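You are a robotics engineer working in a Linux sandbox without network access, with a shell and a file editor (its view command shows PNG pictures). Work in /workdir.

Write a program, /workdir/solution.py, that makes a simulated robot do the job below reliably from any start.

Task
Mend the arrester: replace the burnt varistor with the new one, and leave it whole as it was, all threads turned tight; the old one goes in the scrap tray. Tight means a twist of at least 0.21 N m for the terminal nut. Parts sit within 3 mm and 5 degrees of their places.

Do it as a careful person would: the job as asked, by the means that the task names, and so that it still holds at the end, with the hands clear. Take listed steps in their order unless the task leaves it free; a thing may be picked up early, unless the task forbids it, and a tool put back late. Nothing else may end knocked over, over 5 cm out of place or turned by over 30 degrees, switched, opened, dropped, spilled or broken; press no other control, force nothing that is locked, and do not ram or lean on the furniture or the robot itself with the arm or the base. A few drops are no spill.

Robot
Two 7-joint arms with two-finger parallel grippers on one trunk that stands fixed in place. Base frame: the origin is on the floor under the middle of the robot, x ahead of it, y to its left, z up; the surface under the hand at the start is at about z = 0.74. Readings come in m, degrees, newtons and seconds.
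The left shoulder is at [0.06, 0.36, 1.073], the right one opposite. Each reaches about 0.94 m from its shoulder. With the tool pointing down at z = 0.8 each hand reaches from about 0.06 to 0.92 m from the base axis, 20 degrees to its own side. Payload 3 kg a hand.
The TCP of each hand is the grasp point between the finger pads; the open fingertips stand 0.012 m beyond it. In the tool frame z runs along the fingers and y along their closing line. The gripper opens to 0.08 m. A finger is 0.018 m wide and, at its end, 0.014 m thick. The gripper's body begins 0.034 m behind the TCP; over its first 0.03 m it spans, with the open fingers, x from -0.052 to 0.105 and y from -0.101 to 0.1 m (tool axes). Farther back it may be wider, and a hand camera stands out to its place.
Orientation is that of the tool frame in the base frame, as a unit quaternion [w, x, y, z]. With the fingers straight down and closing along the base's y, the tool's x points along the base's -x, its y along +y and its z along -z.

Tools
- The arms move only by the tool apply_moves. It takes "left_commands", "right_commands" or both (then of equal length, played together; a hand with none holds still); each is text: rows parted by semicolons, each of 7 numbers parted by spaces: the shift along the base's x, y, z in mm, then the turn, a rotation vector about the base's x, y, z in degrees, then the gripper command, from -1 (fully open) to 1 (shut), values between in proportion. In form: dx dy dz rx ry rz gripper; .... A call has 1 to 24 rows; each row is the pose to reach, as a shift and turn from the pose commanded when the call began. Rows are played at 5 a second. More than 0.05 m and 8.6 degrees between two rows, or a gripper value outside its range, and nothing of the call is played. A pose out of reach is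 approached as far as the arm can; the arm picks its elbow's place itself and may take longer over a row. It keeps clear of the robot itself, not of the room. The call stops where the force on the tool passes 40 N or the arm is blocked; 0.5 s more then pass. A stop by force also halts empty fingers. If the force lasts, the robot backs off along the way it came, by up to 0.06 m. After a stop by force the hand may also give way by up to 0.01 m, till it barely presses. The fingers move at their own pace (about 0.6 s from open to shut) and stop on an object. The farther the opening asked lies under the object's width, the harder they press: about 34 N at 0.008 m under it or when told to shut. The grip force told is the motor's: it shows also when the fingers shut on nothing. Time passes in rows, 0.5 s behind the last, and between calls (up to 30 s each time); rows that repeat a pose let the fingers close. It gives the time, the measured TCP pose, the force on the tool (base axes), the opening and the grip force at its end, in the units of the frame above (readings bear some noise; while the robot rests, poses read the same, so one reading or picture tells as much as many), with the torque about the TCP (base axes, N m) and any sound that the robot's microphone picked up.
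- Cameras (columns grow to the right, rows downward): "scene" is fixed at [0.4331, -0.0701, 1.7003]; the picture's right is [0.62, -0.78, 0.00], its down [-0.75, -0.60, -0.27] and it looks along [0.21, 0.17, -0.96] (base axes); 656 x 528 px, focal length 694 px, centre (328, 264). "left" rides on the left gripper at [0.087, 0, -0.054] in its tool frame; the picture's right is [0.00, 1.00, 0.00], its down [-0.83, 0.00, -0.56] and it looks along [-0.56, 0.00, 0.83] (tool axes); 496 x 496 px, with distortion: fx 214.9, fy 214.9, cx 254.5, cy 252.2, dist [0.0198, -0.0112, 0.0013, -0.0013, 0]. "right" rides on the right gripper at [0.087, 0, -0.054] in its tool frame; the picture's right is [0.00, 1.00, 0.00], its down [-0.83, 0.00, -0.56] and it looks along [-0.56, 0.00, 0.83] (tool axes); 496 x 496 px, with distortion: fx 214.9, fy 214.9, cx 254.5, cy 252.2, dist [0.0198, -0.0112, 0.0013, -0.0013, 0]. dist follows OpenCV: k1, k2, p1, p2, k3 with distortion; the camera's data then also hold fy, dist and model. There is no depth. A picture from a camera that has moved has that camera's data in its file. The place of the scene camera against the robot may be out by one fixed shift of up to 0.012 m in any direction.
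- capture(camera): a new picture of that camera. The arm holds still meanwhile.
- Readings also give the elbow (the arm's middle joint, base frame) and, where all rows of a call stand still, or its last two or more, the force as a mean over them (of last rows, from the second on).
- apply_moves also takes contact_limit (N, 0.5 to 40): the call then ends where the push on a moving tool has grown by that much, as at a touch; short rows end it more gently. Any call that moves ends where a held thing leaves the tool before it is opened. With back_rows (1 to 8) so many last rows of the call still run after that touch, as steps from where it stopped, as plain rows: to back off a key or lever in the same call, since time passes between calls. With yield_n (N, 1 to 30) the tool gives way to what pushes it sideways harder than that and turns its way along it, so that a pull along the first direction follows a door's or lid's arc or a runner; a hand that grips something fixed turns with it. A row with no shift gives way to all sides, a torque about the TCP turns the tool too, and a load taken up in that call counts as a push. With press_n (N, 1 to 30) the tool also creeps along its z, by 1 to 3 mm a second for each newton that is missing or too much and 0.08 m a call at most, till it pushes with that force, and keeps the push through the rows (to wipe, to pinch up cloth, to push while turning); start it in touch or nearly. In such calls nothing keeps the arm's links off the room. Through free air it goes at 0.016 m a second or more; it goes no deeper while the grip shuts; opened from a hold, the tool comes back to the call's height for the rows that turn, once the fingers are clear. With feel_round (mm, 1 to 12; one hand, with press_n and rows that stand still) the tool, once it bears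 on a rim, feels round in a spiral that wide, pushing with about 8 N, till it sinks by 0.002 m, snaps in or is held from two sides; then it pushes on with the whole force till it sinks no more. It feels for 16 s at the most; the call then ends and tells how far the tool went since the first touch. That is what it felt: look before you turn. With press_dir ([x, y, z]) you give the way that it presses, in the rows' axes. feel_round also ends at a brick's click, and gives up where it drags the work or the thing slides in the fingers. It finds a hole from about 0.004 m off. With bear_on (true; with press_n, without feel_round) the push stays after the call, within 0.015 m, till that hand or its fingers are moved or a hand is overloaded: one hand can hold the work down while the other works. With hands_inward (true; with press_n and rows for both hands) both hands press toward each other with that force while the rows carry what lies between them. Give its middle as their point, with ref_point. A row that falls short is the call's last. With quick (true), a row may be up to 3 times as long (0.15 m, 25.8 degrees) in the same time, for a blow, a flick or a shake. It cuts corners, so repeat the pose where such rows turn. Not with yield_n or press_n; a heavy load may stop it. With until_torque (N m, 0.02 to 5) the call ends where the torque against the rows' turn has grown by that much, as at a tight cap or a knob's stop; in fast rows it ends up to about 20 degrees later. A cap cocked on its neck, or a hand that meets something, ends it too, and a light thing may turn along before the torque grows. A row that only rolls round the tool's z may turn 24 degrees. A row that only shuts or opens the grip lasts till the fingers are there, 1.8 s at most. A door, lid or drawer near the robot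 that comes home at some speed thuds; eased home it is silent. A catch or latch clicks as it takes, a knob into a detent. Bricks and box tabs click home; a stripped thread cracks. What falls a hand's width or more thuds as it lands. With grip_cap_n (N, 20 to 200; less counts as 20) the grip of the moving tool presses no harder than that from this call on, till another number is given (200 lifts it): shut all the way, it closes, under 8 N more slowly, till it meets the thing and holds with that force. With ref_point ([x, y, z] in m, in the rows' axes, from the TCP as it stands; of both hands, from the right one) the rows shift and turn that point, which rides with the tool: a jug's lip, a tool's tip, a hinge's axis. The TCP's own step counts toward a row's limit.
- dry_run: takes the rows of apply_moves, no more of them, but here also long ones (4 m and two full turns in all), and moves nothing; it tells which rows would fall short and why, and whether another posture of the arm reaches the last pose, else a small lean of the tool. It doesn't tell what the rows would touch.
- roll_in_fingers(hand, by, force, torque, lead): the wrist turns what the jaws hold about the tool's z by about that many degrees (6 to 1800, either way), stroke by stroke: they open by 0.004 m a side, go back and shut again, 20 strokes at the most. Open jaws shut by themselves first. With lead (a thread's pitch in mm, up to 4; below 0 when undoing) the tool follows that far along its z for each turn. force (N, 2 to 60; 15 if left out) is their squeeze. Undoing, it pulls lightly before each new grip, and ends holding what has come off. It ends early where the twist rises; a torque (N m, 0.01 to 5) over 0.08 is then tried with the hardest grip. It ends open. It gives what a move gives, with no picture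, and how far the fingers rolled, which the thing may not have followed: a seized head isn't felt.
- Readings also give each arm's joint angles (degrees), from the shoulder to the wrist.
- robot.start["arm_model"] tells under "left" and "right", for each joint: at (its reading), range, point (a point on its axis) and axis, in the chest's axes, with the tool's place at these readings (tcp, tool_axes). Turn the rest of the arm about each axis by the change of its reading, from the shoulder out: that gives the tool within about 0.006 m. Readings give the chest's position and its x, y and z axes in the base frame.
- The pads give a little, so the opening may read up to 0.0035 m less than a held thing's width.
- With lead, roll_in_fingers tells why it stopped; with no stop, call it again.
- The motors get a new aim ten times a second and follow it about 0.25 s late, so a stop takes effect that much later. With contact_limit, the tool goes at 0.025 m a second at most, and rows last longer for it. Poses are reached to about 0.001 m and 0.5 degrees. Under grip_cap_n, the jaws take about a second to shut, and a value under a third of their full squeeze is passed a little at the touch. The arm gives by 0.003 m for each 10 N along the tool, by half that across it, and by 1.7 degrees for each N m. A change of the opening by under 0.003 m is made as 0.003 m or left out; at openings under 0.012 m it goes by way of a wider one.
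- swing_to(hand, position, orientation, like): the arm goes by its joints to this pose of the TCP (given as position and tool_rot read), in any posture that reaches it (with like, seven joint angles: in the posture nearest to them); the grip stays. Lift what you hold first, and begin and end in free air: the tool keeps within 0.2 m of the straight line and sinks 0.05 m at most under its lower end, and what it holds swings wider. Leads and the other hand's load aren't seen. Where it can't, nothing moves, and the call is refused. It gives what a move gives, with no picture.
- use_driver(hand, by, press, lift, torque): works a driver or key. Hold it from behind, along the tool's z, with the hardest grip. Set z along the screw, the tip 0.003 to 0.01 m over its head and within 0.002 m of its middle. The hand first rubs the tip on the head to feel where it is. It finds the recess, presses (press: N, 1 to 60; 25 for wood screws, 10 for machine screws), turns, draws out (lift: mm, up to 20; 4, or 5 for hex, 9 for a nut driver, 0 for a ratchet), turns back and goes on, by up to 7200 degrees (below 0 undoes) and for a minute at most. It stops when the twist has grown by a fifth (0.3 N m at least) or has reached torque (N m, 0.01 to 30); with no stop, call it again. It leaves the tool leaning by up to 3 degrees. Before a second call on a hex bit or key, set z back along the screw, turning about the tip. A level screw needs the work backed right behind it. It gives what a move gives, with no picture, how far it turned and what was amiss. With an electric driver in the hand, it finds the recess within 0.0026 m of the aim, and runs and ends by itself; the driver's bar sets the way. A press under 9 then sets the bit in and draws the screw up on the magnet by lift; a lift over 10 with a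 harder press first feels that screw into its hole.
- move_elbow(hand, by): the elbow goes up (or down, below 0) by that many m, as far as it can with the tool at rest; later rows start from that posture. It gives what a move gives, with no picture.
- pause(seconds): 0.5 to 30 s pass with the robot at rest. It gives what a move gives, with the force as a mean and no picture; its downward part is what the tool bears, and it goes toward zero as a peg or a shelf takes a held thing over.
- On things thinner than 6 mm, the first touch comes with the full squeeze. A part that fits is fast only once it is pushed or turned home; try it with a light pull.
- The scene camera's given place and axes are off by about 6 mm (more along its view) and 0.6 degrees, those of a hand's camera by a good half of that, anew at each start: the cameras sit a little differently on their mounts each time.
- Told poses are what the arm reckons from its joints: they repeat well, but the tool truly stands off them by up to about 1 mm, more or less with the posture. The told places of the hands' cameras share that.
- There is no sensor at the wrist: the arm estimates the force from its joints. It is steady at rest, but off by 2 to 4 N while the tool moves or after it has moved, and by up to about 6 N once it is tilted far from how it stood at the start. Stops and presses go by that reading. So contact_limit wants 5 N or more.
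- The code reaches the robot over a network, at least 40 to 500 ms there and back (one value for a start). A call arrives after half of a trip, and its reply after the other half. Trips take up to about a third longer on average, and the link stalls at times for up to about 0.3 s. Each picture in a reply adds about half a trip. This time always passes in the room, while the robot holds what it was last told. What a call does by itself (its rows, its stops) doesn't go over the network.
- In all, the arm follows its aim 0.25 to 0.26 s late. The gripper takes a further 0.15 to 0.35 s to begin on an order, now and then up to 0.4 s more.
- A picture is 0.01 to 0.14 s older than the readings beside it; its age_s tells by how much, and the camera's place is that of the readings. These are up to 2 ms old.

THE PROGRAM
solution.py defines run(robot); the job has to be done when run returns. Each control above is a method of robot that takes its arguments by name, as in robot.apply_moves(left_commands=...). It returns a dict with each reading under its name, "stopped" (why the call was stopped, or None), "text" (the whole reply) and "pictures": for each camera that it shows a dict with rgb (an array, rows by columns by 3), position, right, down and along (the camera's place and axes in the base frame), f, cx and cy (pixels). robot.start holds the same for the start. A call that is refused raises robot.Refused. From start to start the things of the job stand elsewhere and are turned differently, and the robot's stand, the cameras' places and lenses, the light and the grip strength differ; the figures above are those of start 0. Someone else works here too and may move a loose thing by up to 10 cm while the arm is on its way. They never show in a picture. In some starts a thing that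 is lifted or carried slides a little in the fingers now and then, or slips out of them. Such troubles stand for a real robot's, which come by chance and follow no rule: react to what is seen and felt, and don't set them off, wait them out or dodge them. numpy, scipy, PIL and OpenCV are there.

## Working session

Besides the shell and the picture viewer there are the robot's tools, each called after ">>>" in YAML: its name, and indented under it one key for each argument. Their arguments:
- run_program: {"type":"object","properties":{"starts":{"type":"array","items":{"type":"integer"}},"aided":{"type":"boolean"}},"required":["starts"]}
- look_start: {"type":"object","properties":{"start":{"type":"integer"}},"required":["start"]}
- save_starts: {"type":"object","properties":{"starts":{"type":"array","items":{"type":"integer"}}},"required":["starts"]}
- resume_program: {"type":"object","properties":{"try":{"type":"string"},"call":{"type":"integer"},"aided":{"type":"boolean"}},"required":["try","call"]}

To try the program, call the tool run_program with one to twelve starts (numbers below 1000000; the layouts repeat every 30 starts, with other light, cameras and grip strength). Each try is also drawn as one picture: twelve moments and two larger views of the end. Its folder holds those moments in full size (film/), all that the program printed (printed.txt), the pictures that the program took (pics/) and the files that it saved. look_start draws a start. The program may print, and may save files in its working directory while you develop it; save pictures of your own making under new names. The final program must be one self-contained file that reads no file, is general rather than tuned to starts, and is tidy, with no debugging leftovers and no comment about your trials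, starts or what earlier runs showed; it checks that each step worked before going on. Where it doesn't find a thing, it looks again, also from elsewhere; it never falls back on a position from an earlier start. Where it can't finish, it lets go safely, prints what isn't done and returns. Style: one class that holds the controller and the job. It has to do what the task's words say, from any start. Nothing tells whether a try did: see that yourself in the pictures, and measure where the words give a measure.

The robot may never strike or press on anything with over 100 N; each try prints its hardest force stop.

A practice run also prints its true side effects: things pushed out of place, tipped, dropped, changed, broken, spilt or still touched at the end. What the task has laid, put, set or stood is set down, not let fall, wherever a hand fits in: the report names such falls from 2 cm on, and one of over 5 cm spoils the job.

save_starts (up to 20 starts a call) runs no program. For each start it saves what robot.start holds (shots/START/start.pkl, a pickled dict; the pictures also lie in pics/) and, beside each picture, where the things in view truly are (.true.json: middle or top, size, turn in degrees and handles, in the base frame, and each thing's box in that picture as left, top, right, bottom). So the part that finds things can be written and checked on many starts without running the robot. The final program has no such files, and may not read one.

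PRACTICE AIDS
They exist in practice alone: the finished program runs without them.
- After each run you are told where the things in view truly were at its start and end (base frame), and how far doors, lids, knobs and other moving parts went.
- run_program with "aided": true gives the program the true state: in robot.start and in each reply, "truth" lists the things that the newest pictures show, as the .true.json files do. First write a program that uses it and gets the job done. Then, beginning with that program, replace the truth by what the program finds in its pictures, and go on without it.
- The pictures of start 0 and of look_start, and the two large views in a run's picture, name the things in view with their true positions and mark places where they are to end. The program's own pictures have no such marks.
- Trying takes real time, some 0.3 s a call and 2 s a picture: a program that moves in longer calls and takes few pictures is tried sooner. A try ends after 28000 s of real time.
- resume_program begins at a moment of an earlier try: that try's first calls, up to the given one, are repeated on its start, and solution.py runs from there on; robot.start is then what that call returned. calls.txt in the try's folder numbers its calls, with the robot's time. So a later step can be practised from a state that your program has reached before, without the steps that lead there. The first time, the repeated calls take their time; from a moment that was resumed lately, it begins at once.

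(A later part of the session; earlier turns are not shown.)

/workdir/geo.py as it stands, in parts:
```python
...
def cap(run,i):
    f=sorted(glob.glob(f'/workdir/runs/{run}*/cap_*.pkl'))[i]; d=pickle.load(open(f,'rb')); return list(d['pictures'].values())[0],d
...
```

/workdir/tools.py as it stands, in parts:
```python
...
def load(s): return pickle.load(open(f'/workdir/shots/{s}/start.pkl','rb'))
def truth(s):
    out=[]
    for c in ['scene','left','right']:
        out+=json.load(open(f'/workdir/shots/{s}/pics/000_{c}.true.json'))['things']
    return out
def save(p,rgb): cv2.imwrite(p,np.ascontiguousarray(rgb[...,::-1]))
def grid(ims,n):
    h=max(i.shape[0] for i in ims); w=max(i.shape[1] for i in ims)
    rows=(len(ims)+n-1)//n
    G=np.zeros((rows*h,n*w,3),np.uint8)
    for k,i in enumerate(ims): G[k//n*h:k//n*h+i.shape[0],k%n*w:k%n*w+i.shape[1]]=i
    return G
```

```bash
cd /workdir && cat tools.py geo.py fitdims.py head.py show.py && ls runs runs/* | head -120
```

```text
import pickle, json, numpy as np, cv2
def load(s): return pickle.load(open(f'/workdir/shots/{s}/start.pkl','rb'))
def truth(s):
    out=[]
    for c in ['scene','left','right']:
        out+=json.load(open(f'/workdir/shots/{s}/pics/000_{c}.true.json'))['things']
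    return out
def save(p,rgb): cv2.imwrite(p,np.ascontiguousarray(rgb[...,::-1]))
def grid(ims,n):
    h=max(i.shape[0] for i in ims); w=max(i.shape[1] for i in ims)
    rows=(len(ims)+n-1)//n
    G=np.zeros((rows*h,n*w,3),np.uint8)
    for k,i in enumerate(ims): G[k//n*h:k//n*h+i.shape[0],k%n*w:k%n*w+i.shape[1]]=i
    return G
import numpy as np, cv2, pickle, glob
from types import SimpleNamespace as NS
from scipy.spatial.transform import Rotation as Rot
from scipy.optimize import least_squares
from tools import *
def cap(run,i):
    f=sorted(glob.glob(f'/workdir/runs/{run}*/cap_*.pkl'))[i]; d=pickle.load(open(f,'rb')); return list(d['pictures'].values())[0],d
def mk(p,corr=np.zeros(6)):
    A=np.array([p['right'],p['down'],p['along']]).T; A=Rot.from_matrix(A).as_matrix()
    return NS(rgb=p['rgb'],C=p['position']+A@corr[:3],A=A@Rot.from_rotvec(corr[3:]).as_matrix(),f=p['f'],c=np.array([p['cx'],p['cy']]),dist=p.get('dist',np.zeros(5)))
def proj(v,P):
    q=(np.asarray(P)-v.C)@v.A; x=q[...,0]/q[...,2]; y=q[...,1]/q[...,2]; k1,k2,p1,p2,k3=v.dist
    r=x*x+y*y; g=1+r*(k1+r*(k2+r*k3))
    return np.stack([x*g+2*p1*x*y+p2*(r+2*x*x),y*g+p1*(r+2*y*y)+2*p2*x*y],-1)*v.f+v.c
def ring(c,z,r,n=64):
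    a=np.linspace(0,2*np.pi,n,endpoint=False); return np.stack([c[0]+r*np.cos(a),c[1]+r*np.sin(a),np.full(n,z)],1)
def overlay(v,polys,box,k):
    x0,y0,w,h=box
    im=cv2.resize(np.ascontiguousarray(v.rgb[y0:y0+h,x0:x0+w]),None,fx=k,fy=k,interpolation=cv2.INTER_CUBIC)
    for P in polys:
        uv=(proj(v,P)-[x0,y0]+.5)*k-.5
        for u in uv: cv2.circle(im,(int(round(u[0])),int(round(u[1]))),1,(255,0,255),-1)
    return np.ascontiguousarray(im[::-1,::-1])
from vis import *
from geo import cap, overlay as ov0, save, grid
import sys
from types import SimpleNamespace as NS
def mkview(p,st=None,h='left'):
    A=Rotation.from_matrix(np.array([p['right'],p['down'],p['along']]).T).as_matrix()
    v=NS(rgb=p['rgb'].astype(np.float32)/255,raw=p['rgb'],position=np.array(p['position']),axes=A,focal=np.array([p['f'],p['fy']]),centre=np.array([p['cx'],p['cy']]),dist=p['dist'])
    q=st[h+'_tool_rot']; R=Rotation.from_quat([*q[1:],q[0]]).as_matrix()
    v.hand_mask=hand_mask(v,np.array(st[h+'_position']),R,st[h+'_finger_gap'],3)
    return v
def draw(items,box,k):
    v=items[0][0]; x0,y0,w,h=box
    raw=(v.rgb*255).clip(0,255).astype(np.uint8); raw=np.where(v.hand_mask[...,None]>0,raw*[1,.8,.8],raw).astype(np.uint8)
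    im=cv2.resize(np.ascontiguousarray(raw[y0:y0+h,x0:x0+w]),None,fx=k,fy=k,interpolation=cv2.INTER_CUBIC)
    for v,m,o,A in items:
        P,N=outline(v,m,o,A); uv=(project(v,P@A.T+o)-[x0,y0]+.5)*k-.5
        for u in uv: cv2.circle(im,(int(round(u[0])),int(round(u[1]))),1,(255,0,255),-1)
    return np.ascontiguousarray(im[::-1,::-1])
if __name__=='__main__':
    names=dict(ph=.055,pz=.752,bx=.043,br=.006,boss=.03,capr=.0235,cap0=.079,shr=.033,sh0=.007,shp=.019,nr=.016,n0=.003,n1=.0155,n2=.017,n2r=.012,vr=.015,vh=.0058,hh=.0058)
    def models(d):
        h=d['ph']; top=np.array([[h,h,d['pz']],[-h,h,d['pz']],[-h,-h,d['pz']],[h,-h,d['pz']]])
        plate=[body(top,[(top,1)]+[(ring(d['pz']+.001,d['br'],(a*d['bx'],b*d['bx'])),1) for a in(-1,1) for b in(-1,1)],False),lathed([(.752,d['boss']),(.7635,d['boss'])])]
        H=[lathed([(z,d['shr']),(z+.001,d['shr']),(z+.014,.0215)]) for z in d['sh0']+d['shp']*np.arange(4)]+[lathed([(d['cap0'],d['capr']),(.1015,d['capr']),(.103,d['capr']-.0015)],[(.103,d['hh'],1)])]
        N=[lathed([(d['n0'],d['nr']),(d['n1'],d['nr']),(d['n2'],d['n2r']),(.018,.005)])]
        V=[lathed([(0,d['vr']),(.022,d['vr'])],[(.022,d['vr'],1),(.022,d['vh'],1)])]
        return plate,H,N,V
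    def up(m,z,rims=True): return [body(b.points+[0,0,z],[(r+[0,0,z],s) for r,s in b.rims] if rims else [],b.outlined) for b in m]
    import pickle,glob
    def V(run,i):
        p,d=cap(run,i)
        st=d.get('state')
        if st is None:
            R=np.array([p['right'],p['down'],p['along']]).T@np.array([[0,1,0],[-.828,0,-.561],[-.561,0,.828]]); R=Rotation.from_matrix(R); q=R.as_quat()
            st={'left_tool_rot':[q[3],*q[:3]],'left_position':p['position']-R.apply([.0867,.002,-.0528]),'left_finger_gap':.08}
        return mkview(p,st)
    whole=[V('003',i) for i in (1,2,3,4,6)]+[V('008',4),V('008',5)]
    var=[V('009',3),V('009',4),V('003',3),V('003',4)]
    hous=[V('010',2),V('005',13)]
    side=[V('004',14)]
    keys=list(names)
    I=np.eye(3)
    def setting(t):
        d={k:names[k]+t[15+i] for i,k in enumerate(keys)}; plate,H,N,Vv=models(d)
        o=np.array([.7+t[6],.08+t[7],0]); 
        full=plate+up(H,.764,False)+up(N,.867)
        return [(corrected(v,t[:6]),full,o,I) for v in whole]+[(corrected(v,t[:6]),Vv,np.array([.677+t[8],.212+t[9],.74]),I) for v in var]+\
          [(corrected(hous[0],t[:6]),H,np.array([.539+t[10],.202+t[11],.74]),I),(corrected(hous[1],t[:6]),H,np.array([.56+t[12],.2+t[13],.74]),I),(corrected(side[0],t[:6]),plate+up(H,.764,False)+up(N,.8733+t[14]),o,I)]
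    # outer loop for shape numbers: coordinate-free Gauss-Newton using outline re-extraction
    t0=np.zeros(15+len(keys))
    t,sh=align(lambda a:setting(np.r_[a,t0[15:]]),[.003]*3+[.006]*3+[.002]*9,(6,5,4,3,2,2,2)); t0[:15]=t
    print(np.round(t*1000,2),sh)
    def cost(t):
        c=0
        for v,m,o,A in setting(t):
            P,N=outline(v,m,o,A); off,s=edges_near(v,project(v,P@A.T+o),N,2)
            c+=np.sum(np.clip((s-.04)/.1,0,1)*np.exp(-.5*(off/.6)**2))/max(len(P),1)
        return c
    for it in range(3):
        for i,k in enumerate(keys):
            ds=np.linspace(-1,1,7)*(.0012 if it==0 else .0005)
            cs=[cost(t0+np.eye(len(t0))[15+i]*d) for d in ds]; t0[15+i]+=ds[int(np.argmax(cs))]
        t,sh=align(lambda a:setting(np.r_[t0[:15]+a,t0[15:]]),[.003]*3+[.006]*3+[.002]*9,(2,2,2)); t0[:15]+=t
        print(np.round(t0[:15]*1000,2),sh); print({k:round(names[k]+t0[15+i],4) for i,k in enumerate(keys)})
    S=setting(t0)
    save('v/a.png',grid([draw([S[i]],(165,130,180,270),2.7) for i in (2,4,6,13)]+[draw([S[8]],(200,270,180,180),2.7),draw([S[11]],(165,130,180,270),2.7)],4))
import numpy as np, pickle, time
from scipy.spatial.transform import Rotation as Rot
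DOWN=np.array([[-1,0,0],[0,1,0],[0,0,-1.]])
def Rz(a): return Rot.from_euler('z',a,degrees=True).as_matrix()
def Ry(a): return Rot.from_euler('y',a,degrees=True).as_matrix()
def Rx(a): return Rot.from_euler('x',a,degrees=True).as_matrix()
class J:
    def __init__(s,r):
        s.r=r; s.last=r.start; s.g={'left':-1,'right':-1}; s.n=0; s.cmd={h:s.pose(h) for h in ('left','right')}
    def pose(s,h):
        q=s.last[h+'_tool_rot']
        return np.array(s.last[h+'_position']),Rot.from_quat([q[1],q[2],q[3],q[0]]).as_matrix()
    def call(s,name,**k):
        o=getattr(s.r,name)(**k)
        if 'left_position' in o: s.last=o
        return o
    def move(s,h,p,R=None,g=None,step=.04,show=False,**k):
        p0,R0=s.cmd[h]
        if R is None: R=R0
        if g is not None: s.g[h]=g
        d=np.array(p)-p0; w=Rot.from_matrix(R@R0.T).as_rotvec(degrees=True)
        n=int(max(1,np.ceil(np.linalg.norm(d)/step),np.ceil(np.linalg.norm(w)/8)))
        assert n<=24
        rows=';'.join(' '.join(f'{v:.2f}' for v in [*(d*1000*i/n),*(w*i/n),s.g[h]]) for i in range(1,n+1))
        o=s.call('apply_moves',**{h+'_commands':rows},**k)
        p1,R1=s.pose(h)
        s.cmd[h]=(p1,R1) if o['stopped'] or 'press_n' in k else (np.array(p,float),R)
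        print('move',np.round(p,4),'err',np.round((p1-p)*1000,1),(o['stopped'] or '')[:90],'F',o[h+'_contact_force'],'gap',o[h+'_finger_gap'],'t',o['t'])
        if show: print(o['text'])
        return o
    def grip(s,h,g,**k):
        s.g[h]=g
        o=s.call('apply_moves',**{h+'_commands':f'0 0 0 0 0 0 {g}'},**k)
        print('grip',g,o['stopped'],o[h+'_position'],'F',o[h+'_contact_force'],'gap',o[h+'_finger_gap'],o[h+'_gripper_force'],'t',o['t']); return o
    def tr(s,o=None,zmin=.81):
        o=o or s.last
        print('   truth',[(t['name'],t['centre'],t['yaw'],t['tilt']) for t in o.get('truth',[]) if 'centre' in t and any(k in t['name'] for k in ['varis','arrest','termin']) and t['centre'][2]>zmin and abs(t['centre'][0]-.7)+abs(t['centre'][1]-.08)<.03])
    def brief(s,o):
        print('  ',' | '.join(l for l in o['text'].split('\n') if not any(k in l for k in ['chest','elbow','joint','right_','mean','gripper_f'])))
    def cap(s,c,tag):
        o=s.call('capture',camera=c)
        o=dict(o); o['state']={k:v for k,v in s.last.items() if k!='pictures'}
        pickle.dump(dict(o),open(f'cap_{s.n:03d}_{tag}.pkl','wb')); s.n+=1
        return o

def stroke(j,h,p1,by,step=20,**k):
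    p0,R0=j.cmd[h]; d=(np.array(p1)-p0)*1000; n=int(np.ceil(abs(by)/step))
    w=np.array([0,0,1.])*by
    rows=';'.join(' '.join(f'{v:.2f}' for v in [*(d*i/n),*(w*i/n),j.g[h]]) for i in range(1,n+1))
    o=j.call('apply_moves',**{h+'_commands':rows},**k)
    j.cmd[h]=j.pose(h) if o['stopped'] or 'press_n' in k else (np.array(p1,float),Rz(by)@R0)
    print('stroke',by,(o['stopped'] or '')[:120],o[h+'_position'],'F',o[h+'_contact_force'],'M',o[h+'_moment'],'q7',o[h+'_joint angles'][6],'t',o['t'],[l for l in o['text'].split('\n') if 'sound' in l or 'hear' in l])
    return o
def feel(j,h,press=8,r=3,n=3):
    o=j.call('apply_moves',**{h+'_commands':';'.join([f'0 0 0 0 0 0 {j.g[h]}']*n)},press_n=press,feel_round=r)
    j.cmd[h]=j.pose(h); j.brief(o); return o
from tools import *
import glob,sys
run=sorted(glob.glob(f'runs/{sys.argv[1]}*'))[-1]
fs=sorted(glob.glob(run+'/cap_*.pkl'))
idx=[int(a) for a in sys.argv[2].split(',')] if len(sys.argv)>2 else range(len(fs))
ims=[]
for i in idx:
    f=fs[i]; d=pickle.load(open(f,'rb'))
    for c,p in d['pictures'].items():
        im=(p['rgb'][::-1,::-1] if c!='scene' else p['rgb'][:496,80:576]).copy(); cv2.putText(im,f.split('cap_')[1][:-4],(5,20),0,.6,(255,255,0),2); ims.append(im)
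save('v/a.png',grid(ims,4))
runs:
003_start0
004_start0
005_start0
006_start0
007_start0
008_start0
009_start0
010_start0
011_start0

runs/003_start0:
calls.txt
cap_000_over.pkl
cap_001_a0.pkl
cap_002_a1.pkl
cap_003_a2.pkl
cap_004_a3.pkl
cap_005_side.pkl
cap_006_a4.pkl
cap_007_side.pkl
cap_008_a5.pkl
cap_009_side.pkl
film
film.png
pics
printed.txt
solution.py

runs/004_start0:
calls.txt
cap_000_nutoff.pkl
cap_001_nutup.pkl
cap_002_side.pkl
cap_003_nutdown.pkl
cap_004_rod.pkl
cap_005_rod.pkl
cap_006_hous.pkl
cap_007_housgrip.pkl
cap_008_housup.pkl
cap_009_housup.pkl
cap_010_side.pkl
cap_011_housdown.pkl
cap_012_stack.pkl
cap_013_stack.pkl
cap_014_stack.pkl
cap_015_side.pkl
cap_016_scene.pkl
film
film.png
pics
printed.txt
solution.py

runs/005_start0:
calls.txt
cap_000_nutoff.pkl
cap_001_nutoff.pkl
cap_002_nutoff.pkl
cap_003_nutup.pkl
cap_004_side.pkl
cap_005_nutdown.pkl
cap_006_rod.pkl
cap_007_rod.pkl
cap_008_hous.pkl
cap_009_housgrip.pkl
cap_010_housup.pkl
cap_011_housup.pkl
cap_012_side.pkl
cap_013_housdown.pkl
cap_014_stack.pkl
cap_015_stack.pkl
cap_016_stack.pkl
cap_017_side.pkl
cap_018_scene.pkl
film
film.png
pics
printed.txt
solution.py

runs/006_start0:
calls.txt
cap_000_carry.pkl
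cap_001_carry.pkl
cap_002_carry.pkl
cap_003_carry.pkl
cap_004_carry.pkl
film
film.png
pics
printed.txt
solution.py

runs/007_start0:
calls.txt
cap_000_carry.pkl
cap_001_carry.pkl
cap_002_carry.pkl
cap_003_carry.pkl
cap_004_carry.pkl
cap_005_carry.pkl
film
film.png
pics
printed.txt
solution.py

runs/008_start0:
calls.txt
cap_000_hand.pkl
cap_001_hand.pkl
cap_002_hand.pkl
cap_003_hand.pkl
cap_004_flip.pkl
cap_005_flip.pkl
cap_006_turn.pkl
cap_007_turn.pkl
cap_008_nutup.pkl
cap_009_nutdown.pkl
```

```bash
cd /workdir && cat > chk.py <<'E'
from geo import *
import glob
np.set_printoptions(precision=4,suppress=True,linewidth=160)
for run in ['003','008','009','010']:
    fs=sorted(glob.glob(f'runs/{run}*/cap_*.pkl'))
    for i,f in enumerate(fs):
        p,d=cap(run,i); st=d.get('state')
        A=np.array([p['right'],p['down'],p['along']]).T
        if st is None or 'left' not in d['pictures']: print(run,i,f[-12:],'nostate',np.array(p['position']),A[:,2]); continue
        q=st['left_tool_rot']; R=Rot.from_quat([*q[1:],q[0]]).as_matrix()
        print(run,i,f[-12:],np.array(st['left_position']),round(np.degrees(np.arctan2(-R[1,0],-R[0,0]))),R.T@(np.array(p['position'])-st['left_position']),(R.T@A).T.ravel())
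E
python chk.py; cat start0/pics/000_left.json; python -c "
from tools import *
for s in range(6):
    d=load(s); p=d['pictures']['left']; q=d['left_tool_rot']
    from scipy.spatial.transform import Rotation as Rot
    R=Rot.from_quat([*q[1:],q[0]]).as_matrix();A=np.array([p['right'],p['down'],p['along']]).T
    print(np.round(R.T@(np.array(p['position'])-d['left_position']),4),np.round((R.T@A).T.ravel(),4),p['f'],p['fy'],p['cx'],p['cy'],p['dist'])
"
```

```text
003 0 000_over.pkl nostate [0.513  0.1023 1.1029] [ 0.5616 -0.0011 -0.8274]
003 1 p_001_a0.pkl nostate [0.6132 0.0828 1.0029] [ 0.5616 -0.0005 -0.8274]
003 2 p_002_a1.pkl nostate [0.6131 0.0815 0.9626] [ 0.5614 -0.0008 -0.8276]
003 3 p_003_a2.pkl nostate [0.6562 0.1572 0.9624] [ 0.2779 -0.4905 -0.826 ]
003 4 p_004_a3.pkl nostate [0.6569 0.0064 0.9626] [ 0.2771  0.4884 -0.8275]
003 5 005_side.pkl nostate [ 0.6592 -0.3024  0.9432] [-0.0008  0.9353 -0.354 ]
003 6 p_006_a4.pkl nostate [0.6141 0.0818 0.9338] [ 0.5568 -0.0042 -0.8307]
003 7 007_side.pkl nostate [ 0.6591 -0.3024  0.9432] [-0.0001  0.9351 -0.3543]
003 8 p_008_a5.pkl nostate [0.6134 0.0838 0.9366] [ 0.558  -0.02   -0.8296]
003 9 009_side.pkl nostate [ 0.6591 -0.3024  0.9432] [-0.0001  0.9351 -0.3543]
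008 0 000_hand.pkl nostate [ 0.5489 -0.1917  0.9544] [-0.0025  0.9618 -0.2737]
008 1 001_hand.pkl nostate [ 0.5489 -0.1917  0.9543] [-0.0026  0.9618 -0.2737]
008 2 002_hand.pkl nostate [ 0.5489 -0.1917  0.9544] [-0.0026  0.9618 -0.2737]
008 3 003_hand.pkl nostate [ 0.5489 -0.1917  0.9543] [-0.0026  0.9618 -0.2737]
008 4 004_flip.pkl [0.6997 0.08   0.9294] 170 [ 0.0857 -0.002  -0.0527] [ 0.0019  1.     -0.0027 -0.8273  0.0001 -0.5618 -0.5618  0.0034  0.8273]
008 5 005_flip.pkl [0.7    0.0806 0.8813] 170 [ 0.0859 -0.0018 -0.0531] [ 0.0008  1.     -0.0024 -0.8268 -0.0007 -0.5624 -0.5625  0.0025  0.8268]
008 6 006_turn.pkl [0.7    0.0796 0.8892] 50 [ 0.0852  0.0014 -0.0527] [ 0.0005  1.      0.0004 -0.8275  0.0006 -0.5615 -0.5615  0.      0.8276]
008 7 007_turn.pkl [0.7002 0.0804 0.8899] 50 [ 0.0851  0.0013 -0.0524] [-0.0012  1.0001 -0.0012 -0.8281 -0.0017 -0.5606 -0.5605  0.0002  0.8282]
008 8 08_nutup.pkl [0.6998 0.0796 0.9205] 0 [ 0.0866  0.0021 -0.0524] [ 0.0003  1.      0.0011 -0.8274  0.0009 -0.5615 -0.5615 -0.0006  0.8275]
008 9 _nutdown.pkl [0.5797 0.0013 0.8194] 0 [ 0.0868  0.0014 -0.053 ] [ 0.001   1.      0.0029 -0.8272  0.0024 -0.5618 -0.5618 -0.0018  0.8272]
008 10 p_010_v3.pkl [0.6992 0.0803 0.8533] 0 [ 0.0867  0.0019 -0.0528] [-0.0005  1.      0.0003 -0.827  -0.0003 -0.5621 -0.5622 -0.0005  0.827 ]
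008 11 011_v3up.pkl [0.7004 0.0799 0.91  ] 0 [ 0.087   0.0021 -0.0526] [ 0.0002  1.      0.0004 -0.8269  0.0004 -0.5624 -0.5623 -0.0003  0.8269]
008 12 12_burnt.pkl [0.6994 0.0797 0.9206] 0 [ 0.087   0.0021 -0.0521] [ 0.0008  1.      0.0015 -0.8267  0.0015 -0.5627 -0.5627 -0.0008  0.8267]
008 13 013_palm.pkl [0.7005 0.0797 0.8422] 0 [ 0.0869  0.0019 -0.0525] [-0.0013  1.      0.0004 -0.8276 -0.0009 -0.5613 -0.5613 -0.001   0.8276]
009 0 urntgrip.pkl [0.7    0.0802 0.8437] 0 [ 0.0868  0.0018 -0.0527] [ 0.0001  1.      0.0018 -0.8277  0.0011 -0.5611 -0.5611 -0.0015  0.8277]
009 1 _burntup.pkl [0.6999 0.0803 0.9152] 0 [ 0.0867  0.002  -0.0524] [ 0.      1.      0.0012 -0.8276  0.0007 -0.5613 -0.5613 -0.001   0.8276]
009 2 002_tray.pkl [ 0.6647 -0.1094  0.9198] 0 [ 0.0869  0.0018 -0.0529] [ 0.0001  1.      0.0017 -0.8271  0.001  -0.562  -0.562  -0.0014  0.8271]
009 3 _003_new.pkl [0.677  0.2119 0.8   ] -90 [ 0.0889 -0.0008 -0.0522] [ 0.      1.      0.0007 -0.8267  0.0005 -0.5625 -0.5625 -0.0006  0.8267]
009 4 _004_new.pkl [0.6768 0.2122 0.7554] -90 [ 0.0883 -0.0005 -0.0523] [-0.0002  1.      0.0024 -0.8258  0.0012 -0.5639 -0.5639 -0.002   0.8258]
009 5 _005_new.pkl [0.6768 0.2123 0.7554] -90 [ 0.0881 -0.0006 -0.0525] [ 0.      1.      0.0012 -0.8265  0.0007 -0.5629 -0.5629 -0.0009  0.8265]
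009 6 _newover.pkl [0.6999 0.0792 0.8996] 0 [ 0.0868  0.0022 -0.0526] [ 0.0019  1.      0.0014 -0.8272  0.0024 -0.5619 -0.5619 -0.0002  0.8272]
009 7 _007_ins.pkl [0.6999 0.0797 0.8775] 0 [ 0.0866  0.0021 -0.0528] [ 0.0004  1.      0.0012 -0.8273  0.001  -0.5619 -0.5619 -0.0008  0.8273]
009 8 _008_ins.pkl [0.7008 0.0802 0.8774] 0 [ 0.0871  0.0019 -0.0526] [ 0.0006  1.      0.0012 -0.8273  0.0011 -0.5619 -0.5619 -0.0007  0.8273]
009 9 _009_ins.pkl [0.7002 0.0807 0.8778] 0 [ 0.087   0.0018 -0.0525] [-0.0002  1.      0.0004 -0.8272  0.0001 -0.562  -0.562  -0.0005  0.8272]
009 10 _010_ins.pkl [0.6983 0.0778 0.8913] 0 [ 0.0868  0.0019 -0.0528] [ 0.001   1.      0.0008 -0.8275  0.0012 -0.5616 -0.5616 -0.0002  0.8275]
009 11 011_felt.pkl [0.6999 0.0792 0.842 ] 0 [ 0.0868  0.002  -0.0529] [-0.0005  1.     -0.     -0.8282 -0.0004 -0.5604 -0.5604 -0.0003  0.8283]
010 0 00_newon.pkl [0.7003 0.0798 0.8431] 0 [ 0.0868  0.0017 -0.0525] [-0.0004  1.      0.0007 -0.827   0.0001 -0.5622 -0.5622 -0.0008  0.827 ]
010 1 01_topon.pkl [0.701  0.0804 0.8532] 0 [ 0.087   0.0018 -0.0523] [-0.0005  1.      0.0006 -0.827  -0.0001 -0.5622 -0.5622 -0.0007  0.827 ]
010 2 002_hous.pkl [0.5389 0.201  0.8692] 0 [ 0.0869  0.0018 -0.0527] [-0.0011  1.      0.0012 -0.8272 -0.0002 -0.5618 -0.5618 -0.0017  0.8272]
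010 3 housover.pkl [0.6991 0.0792 0.9793] 0 [ 0.0868  0.0019 -0.0524] [ 0.001   1.      0.0009 -0.8273  0.0014 -0.5618 -0.5618 -0.0002  0.8273]
010 4 _004_ins.pkl [0.6999 0.08   0.8572] 0 [ 0.0871  0.0016 -0.0527] [ 0.0009  1.      0.001  -0.827   0.0014 -0.5621 -0.5621 -0.0002  0.827 ]
010 5 _005_ins.pkl [0.7017 0.0795 0.8705] 0 [ 0.0869  0.0017 -0.0526] [ 0.0011  1.      0.001  -0.8272  0.0015 -0.5619 -0.5619 -0.0001  0.8272]
010 6 006_felt.pkl [0.6999 0.0801 0.8572] 0 [ 0.0869  0.0018 -0.0525] [ 0.0011  1.      0.0011 -0.8272  0.0015 -0.5619 -0.5619 -0.0003  0.8272]
010 7 _007_ins.pkl [0.6995 0.0816 0.8693] 0 [ 0.0867  0.002  -0.0529] [ 0.0007  1.      0.0006 -0.8274  0.0009 -0.5617 -0.5617 -0.0002  0.8274]
010 8 008_felt.pkl [0.6989 0.0808 0.8572] 0 [ 0.0867  0.0018 -0.0524] [-0.0004  1.      0.0004 -0.8277 -0.0001 -0.5611 -0.5611 -0.0005  0.8277]
010 9 _009_ins.pkl [0.6985 0.0779 0.87  ] 0 [ 0.0872  0.0018 -0.0526] [-0.0005  1.      0.0012 -0.8272  0.0003 -0.5619 -0.5619 -0.0013  0.8272]
010 10 010_felt.pkl [0.6995 0.0795 0.857 ] 0 [ 0.0868  0.0017 -0.0526] [ 0.0011  1.      0.0003 -0.8265  0.001  -0.5628 -0.5628  0.0004  0.8265]
010 11 1_houson.pkl [0.7001 0.0799 0.9198] 0 [ 0.0866  0.0019 -0.0529] [-0.0008  1.      0.0002 -0.8267 -0.0005 -0.5625 -0.5625 -0.0006  0.8267]
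010 12 _012_nut.pkl [ 0.5789 -0.0001  0.7995] 0 [ 0.0869  0.0017 -0.0527] [-0.0002  1.      0.001  -0.8274  0.0003 -0.5617 -0.5617 -0.001   0.8274]
010 13 _nutover.pkl [0.7001 0.0802 0.9049] 45 [ 0.0852  0.0016 -0.0524] [ 0.0001  1.     -0.0008 -0.8274 -0.0004 -0.5615 -0.5616  0.0007  0.8275]
010 14 _014_ins.pkl [0.7001 0.0799 0.8899] 45 [ 0.0855  0.0016 -0.0527] [-0.0009  1.      0.0011 -0.828  -0.0002 -0.5609 -0.5608 -0.0014  0.828 ]
010 15 015_felt.pkl [0.7001 0.0799 0.8899] 45 [ 0.0855  0.0016 -0.0527] [-0.0001  1.     -0.0002 -0.8282 -0.0001 -0.5605 -0.5604  0.0002  0.8282]
010 16 _016_ins.pkl [0.7021 0.0801 0.8906] 45 [ 0.0856  0.0016 -0.0529] [-0.0008  1.     -0.0007 -0.8278 -0.001  -0.5611 -0.5611  0.0001  0.8278]
010 17 017_felt.pkl [0.7018 0.0817 0.8896] 44 [ 0.0852  0.0016 -0.0524] [ 0.0009  1.      0.0011 -0.8279  0.0013 -0.5607 -0.5607 -0.0004  0.828 ]
010 18 _018_ins.pkl [0.7013 0.0814 0.8905] 44 [ 0.0855  0.0013 -0.0525] [ 0.0008  1.      0.0012 -0.8275  0.0012 -0.5614 -0.5615 -0.0005  0.8275]
010 19 019_felt.pkl [0.7014 0.0814 0.89  ] 43 [ 0.0858  0.0014 -0.0526] [ 0.0001  1.      0.0009 -0.8279  0.0006 -0.5608 -0.5609 -0.0007  0.8279]
{"position": [0.4469, 0.2307, 1.1765], "right": [0.0005, 1.0, -0.0007], "down": [0.8276, 0.0001, 0.5612], "along": [0.5612, -0.0009, -0.8276], "f": 214.9, "cx": 254.5, "cy": 252.2, "fy": 214.9, "dist": [0.0198, -0.0112, 0.0013, -0.0013, 0], "model": "radial", "age_s": 0.047}[ 0.0867  0.002  -0.0528] [-5.000e-04  1.000e+00  7.000e-04 -8.276e-01  1.000e-04 -5.612e-01
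 -5.612e-01 -9.000e-04  8.276e-01] 214.9 214.9 254.5 252.2 [ 0.0198 -0.0112  0.0013 -0.0013  0.    ]
[ 0.0884  0.0013 -0.0528] [ 7.000e-04  1.000e+00  7.000e-04 -8.259e-01  9.000e-04 -5.637e-01
 -5.637e-01 -1.000e-04  8.259e-01] 214.9 214.9 254.5 252.2 [ 0.0198 -0.0112  0.0013 -0.0013  0.    ]
[ 0.0871 -0.0014 -0.0528] [-1.600e-03  1.000e+00  5.000e-04 -8.261e-01 -1.000e-03 -5.636e-01
 -5.636e-01 -1.300e-03  8.261e-01] 214.9 214.9 254.5 252.2 [ 0.0198 -0.0112  0.0013 -0.0013  0.    ]
[ 0.0855 -0.0014 -0.0524] [ 4.000e-04  1.000e+00  3.000e-04 -8.266e-01  5.000e-04 -5.628e-01
 -5.628e-01  0.000e+00  8.266e-01] 214.9 214.9 254.5 252.2 [ 0.0198 -0.0112  0.0013 -0.0013  0.    ]
[ 0.088   0.0017 -0.0518] [ 3.000e-04  1.000e+00 -1.000e-04 -8.274e-01  2.000e-04 -5.615e-01
 -5.615e-01  2.000e-04  8.274e-01] 214.9 214.9 254.5 252.2 [ 0.0198 -0.0112  0.0013 -0.0013  0.    ]
[ 0.0879 -0.0006 -0.0532] [ 9.000e-04  1.000e+00 -9.000e-04 -8.263e-01  3.000e-04 -5.634e-01
 -5.634e-01  1.300e-03  8.263e-01] 214.9 214.9 254.5 252.2 [ 0.0198 -0.0112  0.0013 -0.0013  0.    ]
```

```bash
cd /workdir
cat > collect.py <<'E'
import pickle
import numpy as np
from scipy.spatial.transform import Rotation
DOWN=np.diag([-1.,1,-1])
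def tool_axes(yaw,tilt=0): return Rotation.from_euler('ZY',[yaw,tilt],degrees=True).as_matrix()@DOWN
class C:
    def __init__(s,r):
        s.r=r; s.st=r.start; s.aim={h:s.meas(h) for h in('left','right')}; s.ang={h:np.zeros(2) for h in s.aim}; s.log=[]; s.truth={}
    def meas(s,h):
        q=s.st[h+'_tool_rot']; return np.array(s.st[h+'_position']),Rotation.from_quat([*q[1:],q[0]]).as_matrix()
    def go(s,h,p,yaw,tilt=0):
        p=np.array(p,float); p0,_=s.aim[h]; a0=s.ang[h]; a=np.array([yaw,tilt],float)
        n=int(np.ceil(max(np.linalg.norm(p-p0)/.04,np.abs(a-a0).sum()/8,1)))
        P=[(p0+(p-p0)*f,tool_axes(*(a0+(a-a0)*f))) for f in np.arange(1,n+1)/n]
        for k in range(0,n,20):
            q,A=s.aim[h]
            rows=';'.join(' '.join(f'{v:.2f}' for v in [*((x-q)*1000),*Rotation.from_matrix(B@A.T).as_rotvec(degrees=True),-1]) for x,B in P[k:k+20])
            s.st=s.r.apply_moves(**{h+'_commands':rows}); s.aim[h]=P[k:k+20][-1]
            if s.st['stopped']: print('STOP',s.st['stopped']); s.aim[h]=s.meas(h)
        s.ang[h]=a
        e=(s.meas(h)[0]-p)*1000
        if np.abs(e).max()>1.5: print('err',p,yaw,e.round(1),s.st[h+'_joint angles'])
    def cap(s,h,tag):
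        o=s.r.capture(camera=h)
        for t in o.get('truth',[]): s.truth[t['name']]=t
        s.log.append(dict(tag=tag,hand=h,picture=o['pictures'][h],truth=o.get('truth'),state={k:v for k,v in s.st.items() if k not in('pictures','truth','arm_model')}))
def run(robot):
    c=C(robot)
    for t in robot.start['truth']: c.truth[t['name']]=t
    c.go('right',(.40,-.45,1.12),0)
    for p,yaw in [((.48,.08,1.06),0),((.55,.30,1.06),-45),((.55,-.12,1.06),40)]:
        c.go('left',p,yaw); c.cap('left','survey')
    T={k:np.array(v['centre']) for k,v in c.truth.items() if 'centre' in v}
    print({k:v.tolist() for k,v in T.items() if v[2]<1})
    a=[v for k,v in T.items() if 'nut' in k and v[2]>.86][0]
    az=np.degrees(np.arctan2(a[1]-.36,a[0]-.06))
    c.go('left',(a[0],a[1],1.06),az+70)
    for q,z in [(70,.96),(-10,.91),(-90,.96),(-170,.91)]:
        c.go('left',(a[0],a[1],z),az+q); c.cap('left','arrester')
    c.go('left',(a[0],a[1],.92),az)
    for k,v in T.items():
        if 'varistor' in k and v[2]<.76:
            az=np.degrees(np.arctan2(v[1]-.36,v[0]-.06))
            c.go('left',(v[0],v[1],.92),az); c.cap('left','new'); c.go('left',(v[0],v[1],.865),az); c.cap('left','new')
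    pickle.dump(dict(log=c.log,start={k:v for k,v in robot.start.items()}),open('data.pkl','wb'))
E
cp collect.py solution.py; python -c "
from tools import *
for t in truth(0): print(t['name'],t.get('centre'))"
```

```text
varistor [0.677, 0.212, 0.751]
arrester housing [0.7, 0.08, 0.815]
terminal nut [0.7, 0.08, 0.876]
scrap tray None
tail resistor [0.705, -0.32, 0.787]
blue capacitor [0.79, -0.32, 0.787]
connecting cup [0.62, -0.32, 0.757]
scrap tray [0.679, -0.126, 0.757]
support insulator [0.79, -0.4, 0.787]
connecting cup [0.62, -0.4, 0.757]
connecting cup [0.705, -0.4, 0.757]
yellow capacitor [0.79, -0.48, 0.787]
connecting cup [0.62, -0.48, 0.757]
connecting cup [0.705, -0.48, 0.757]
varistor [0.677, 0.212, 0.751]
arrester housing [0.7, 0.08, 0.815]
terminal nut [0.7, 0.08, 0.876]
scrap tray None
tail resistor [0.705, -0.32, 0.787]
blue capacitor [0.79, -0.32, 0.787]
connecting cup [0.62, -0.32, 0.757]
scrap tray [0.679, -0.126, 0.757]
support insulator [0.79, -0.4, 0.787]
connecting cup [0.62, -0.4, 0.757]
connecting cup [0.705, -0.4, 0.757]
yellow capacitor [0.79, -0.48, 0.787]
connecting cup [0.62, -0.48, 0.757]
connecting cup [0.705, -0.48, 0.757]
varistor [0.677, 0.212, 0.751]
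arrester housing [0.7, 0.08, 0.815]
terminal nut [0.7, 0.08, 0.876]
scrap tray None
tail resistor [0.705, -0.32, 0.787]
blue capacitor [0.79, -0.32, 0.787]
connecting cup [0.62, -0.32, 0.757]
scrap tray [0.679, -0.126, 0.757]
support insulator [0.79, -0.4, 0.787]
connecting cup [0.62, -0.4, 0.757]
connecting cup [0.705, -0.4, 0.757]
yellow capacitor [0.79, -0.48, 0.787]
connecting cup [0.62, -0.48, 0.757]
connecting cup [0.705, -0.48, 0.757]
```

>>> run_program:
  starts: [0,1]
  aided: true

```text
start 0: the program ran to its end; ended at 34 s after 22 calls; force stops 0; side effects: none; picture: runs/012_start0/film.png
truly, at the start (base frame, m): varistor middle [0.677, 0.212, 0.751], turned 163.0 degrees; arrester housing middle [0.7, 0.08, 0.815], turned -90.0 degrees; terminal nut middle [0.7, 0.08, 0.876], turned -90.0 degrees; scrap tray top [0.679, -0.126, 0.743], turned -114.0 degrees; tail resistor middle [0.705, -0.32, 0.787], turned -75.0 degrees; blue capacitor middle [0.79, -0.32, 0.787], turned -102.0 degrees; connecting cup middle [0.62, -0.32, 0.757], turned -98.0 degrees; scrap tray middle [0.679, -0.126, 0.757], turned -114.0 degrees; support insulator middle [0.79, -0.4, 0.787], turned -82.0 degrees; connecting cup middle [0.62, -0.4, 0.757], turned -70.0 degrees; connecting cup middle [0.705, -0.4, 0.757], turned -105.0 degrees; yellow capacitor middle [0.79, -0.48, 0.787], turned -95.0 degrees; connecting cup middle [0.62, -0.48, 0.757], turned -90.0 degrees; connecting cup middle [0.705, -0.48, 0.757], turned -80.0 degrees
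truly, at the end (base frame, m): varistor middle [0.677, 0.212, 0.751], turned 163.0 degrees; arrester housing middle [0.7, 0.08, 0.815], turned -90.0 degrees; terminal nut middle [0.7, 0.08, 0.876], turned -90.0 degrees; scrap tray top [0.679, -0.126, 0.743], turned -114.0 degrees; leaflet middle [0.921, 0.029, 0.873], turned -96.0 degrees; dome nut middle [0.58, 0.48, 0.752], turned -90.0 degrees; spark guard middle [0.72, 0.515, 0.824], turned -90.0 degrees; scrap tray middle [0.679, -0.126, 0.757], turned -114.0 degrees; dome nut middle [0.58, 0.555, 0.752], turned -90.0 degrees; connecting cup middle [0.62, -0.48, 0.757], turned -90.0 degrees; connecting cup middle [0.62, -0.4, 0.757], turned -70.0 degrees; connecting cup middle [0.62, -0.32, 0.757], turned -98.0 degrees
err [ 0.55 -0.12  1.06] 40 [ 0.   1.5 -0.4] [32.8, 25.7, 14.3, 85.5, -6.6, 69.7, 87.9]
{'varistor': [0.677, 0.212, 0.751], 'arrester housing': [0.7, 0.08, 0.815], 'terminal nut': [0.7, 0.08, 0.876], 'scrap tray': [0.679, -0.126, 0.757], 'tail resistor': [0.705, -0.32, 0.787], 'blue capacitor': [0.79, -0.32, 0.787], 'connecting cup': [0.705, -0.4, 0.757], 'support insulator': [0.79, -0.4, 0.787], 'yellow capacitor': [0.79, -0.48, 0.787], 'spark guard': [0.72, 0.515, 0.824], 'dome nut': [0.58, 0.555, 0.752]}
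err [0.7  0.08 1.06] 46.37062226934319 [0.5 2.  0.7] [17.9, 28.0, 7.1, 81.0, -3.2, 71.3, 71.5]

start 1: the program ran to its end; ended at 33 s after 22 calls; force stops 0; side effects: none; picture: runs/012_start1/film.png
truly, at the start (base frame, m): varistor middle [0.77, 0.05, 0.751], turned -35.0 degrees; arrester housing middle [0.7, -0.02, 0.815], turned -90.0 degrees; terminal nut middle [0.7, -0.02, 0.876], turned -90.0 degrees; scrap tray top [0.708, -0.22, 0.743], turned -129.0 degrees; spark guard middle [0.72, 0.415, 0.824], turned -90.0 degrees; dome nut middle [0.58, 0.38, 0.752], turned -90.0 degrees; dome nut middle [0.58, 0.455, 0.752], turned -90.0 degrees
truly, at the end (base frame, m): varistor middle [0.77, 0.05, 0.751], turned -35.0 degrees; arrester housing middle [0.7, -0.02, 0.815], turned -90.0 degrees; terminal nut middle [0.7, -0.02, 0.876], turned -90.0 degrees; scrap tray top [0.708, -0.22, 0.743], turned -129.0 degrees; leaflet middle [0.944, -0.128, 0.873], turned -84.0 degrees; scrap tray middle [0.708, -0.22, 0.757], turned -129.0 degrees; spark guard middle [0.72, 0.415, 0.824], turned -90.0 degrees; connecting cup middle [0.62, -0.42, 0.757], turned -98.0 degrees; connecting cup middle [0.62, -0.5, 0.757], turned -70.0 degrees; connecting cup middle [0.62, -0.58, 0.757], turned -90.0 degrees
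{'varistor': [0.77, 0.05, 0.751], 'arrester housing': [0.7, -0.02, 0.815], 'terminal nut': [0.7, -0.02, 0.876], 'scrap tray': [0.708, -0.22, 0.757], 'spark guard': [0.72, 0.415, 0.824], 'dome nut': [0.58, 0.455, 0.752], 'connecting cup': [0.62, -0.58, 0.757], 'tail resistor': [0.705, -0.42, 0.787]}
```

```bash
cd /workdir && sed -i '/print({k:v.tolist/d' collect.py && sed -i 's/if np.abs(e).max()>1.5/if np.abs(e).max()>3/' collect.py && cp collect.py solution.py && python -c "
from tools import *
ims=[]
for s in (0,1):
    d=pickle.load(open(f'runs/012_start{s}/data.pkl','rb'))
    ims+=[d['log'][i]['picture']['rgb'][::-1,::-1] for i in (0,1,2,3,4,8)]
save('v/a.png',grid(ims,4))"
```

```text
(no output)
```

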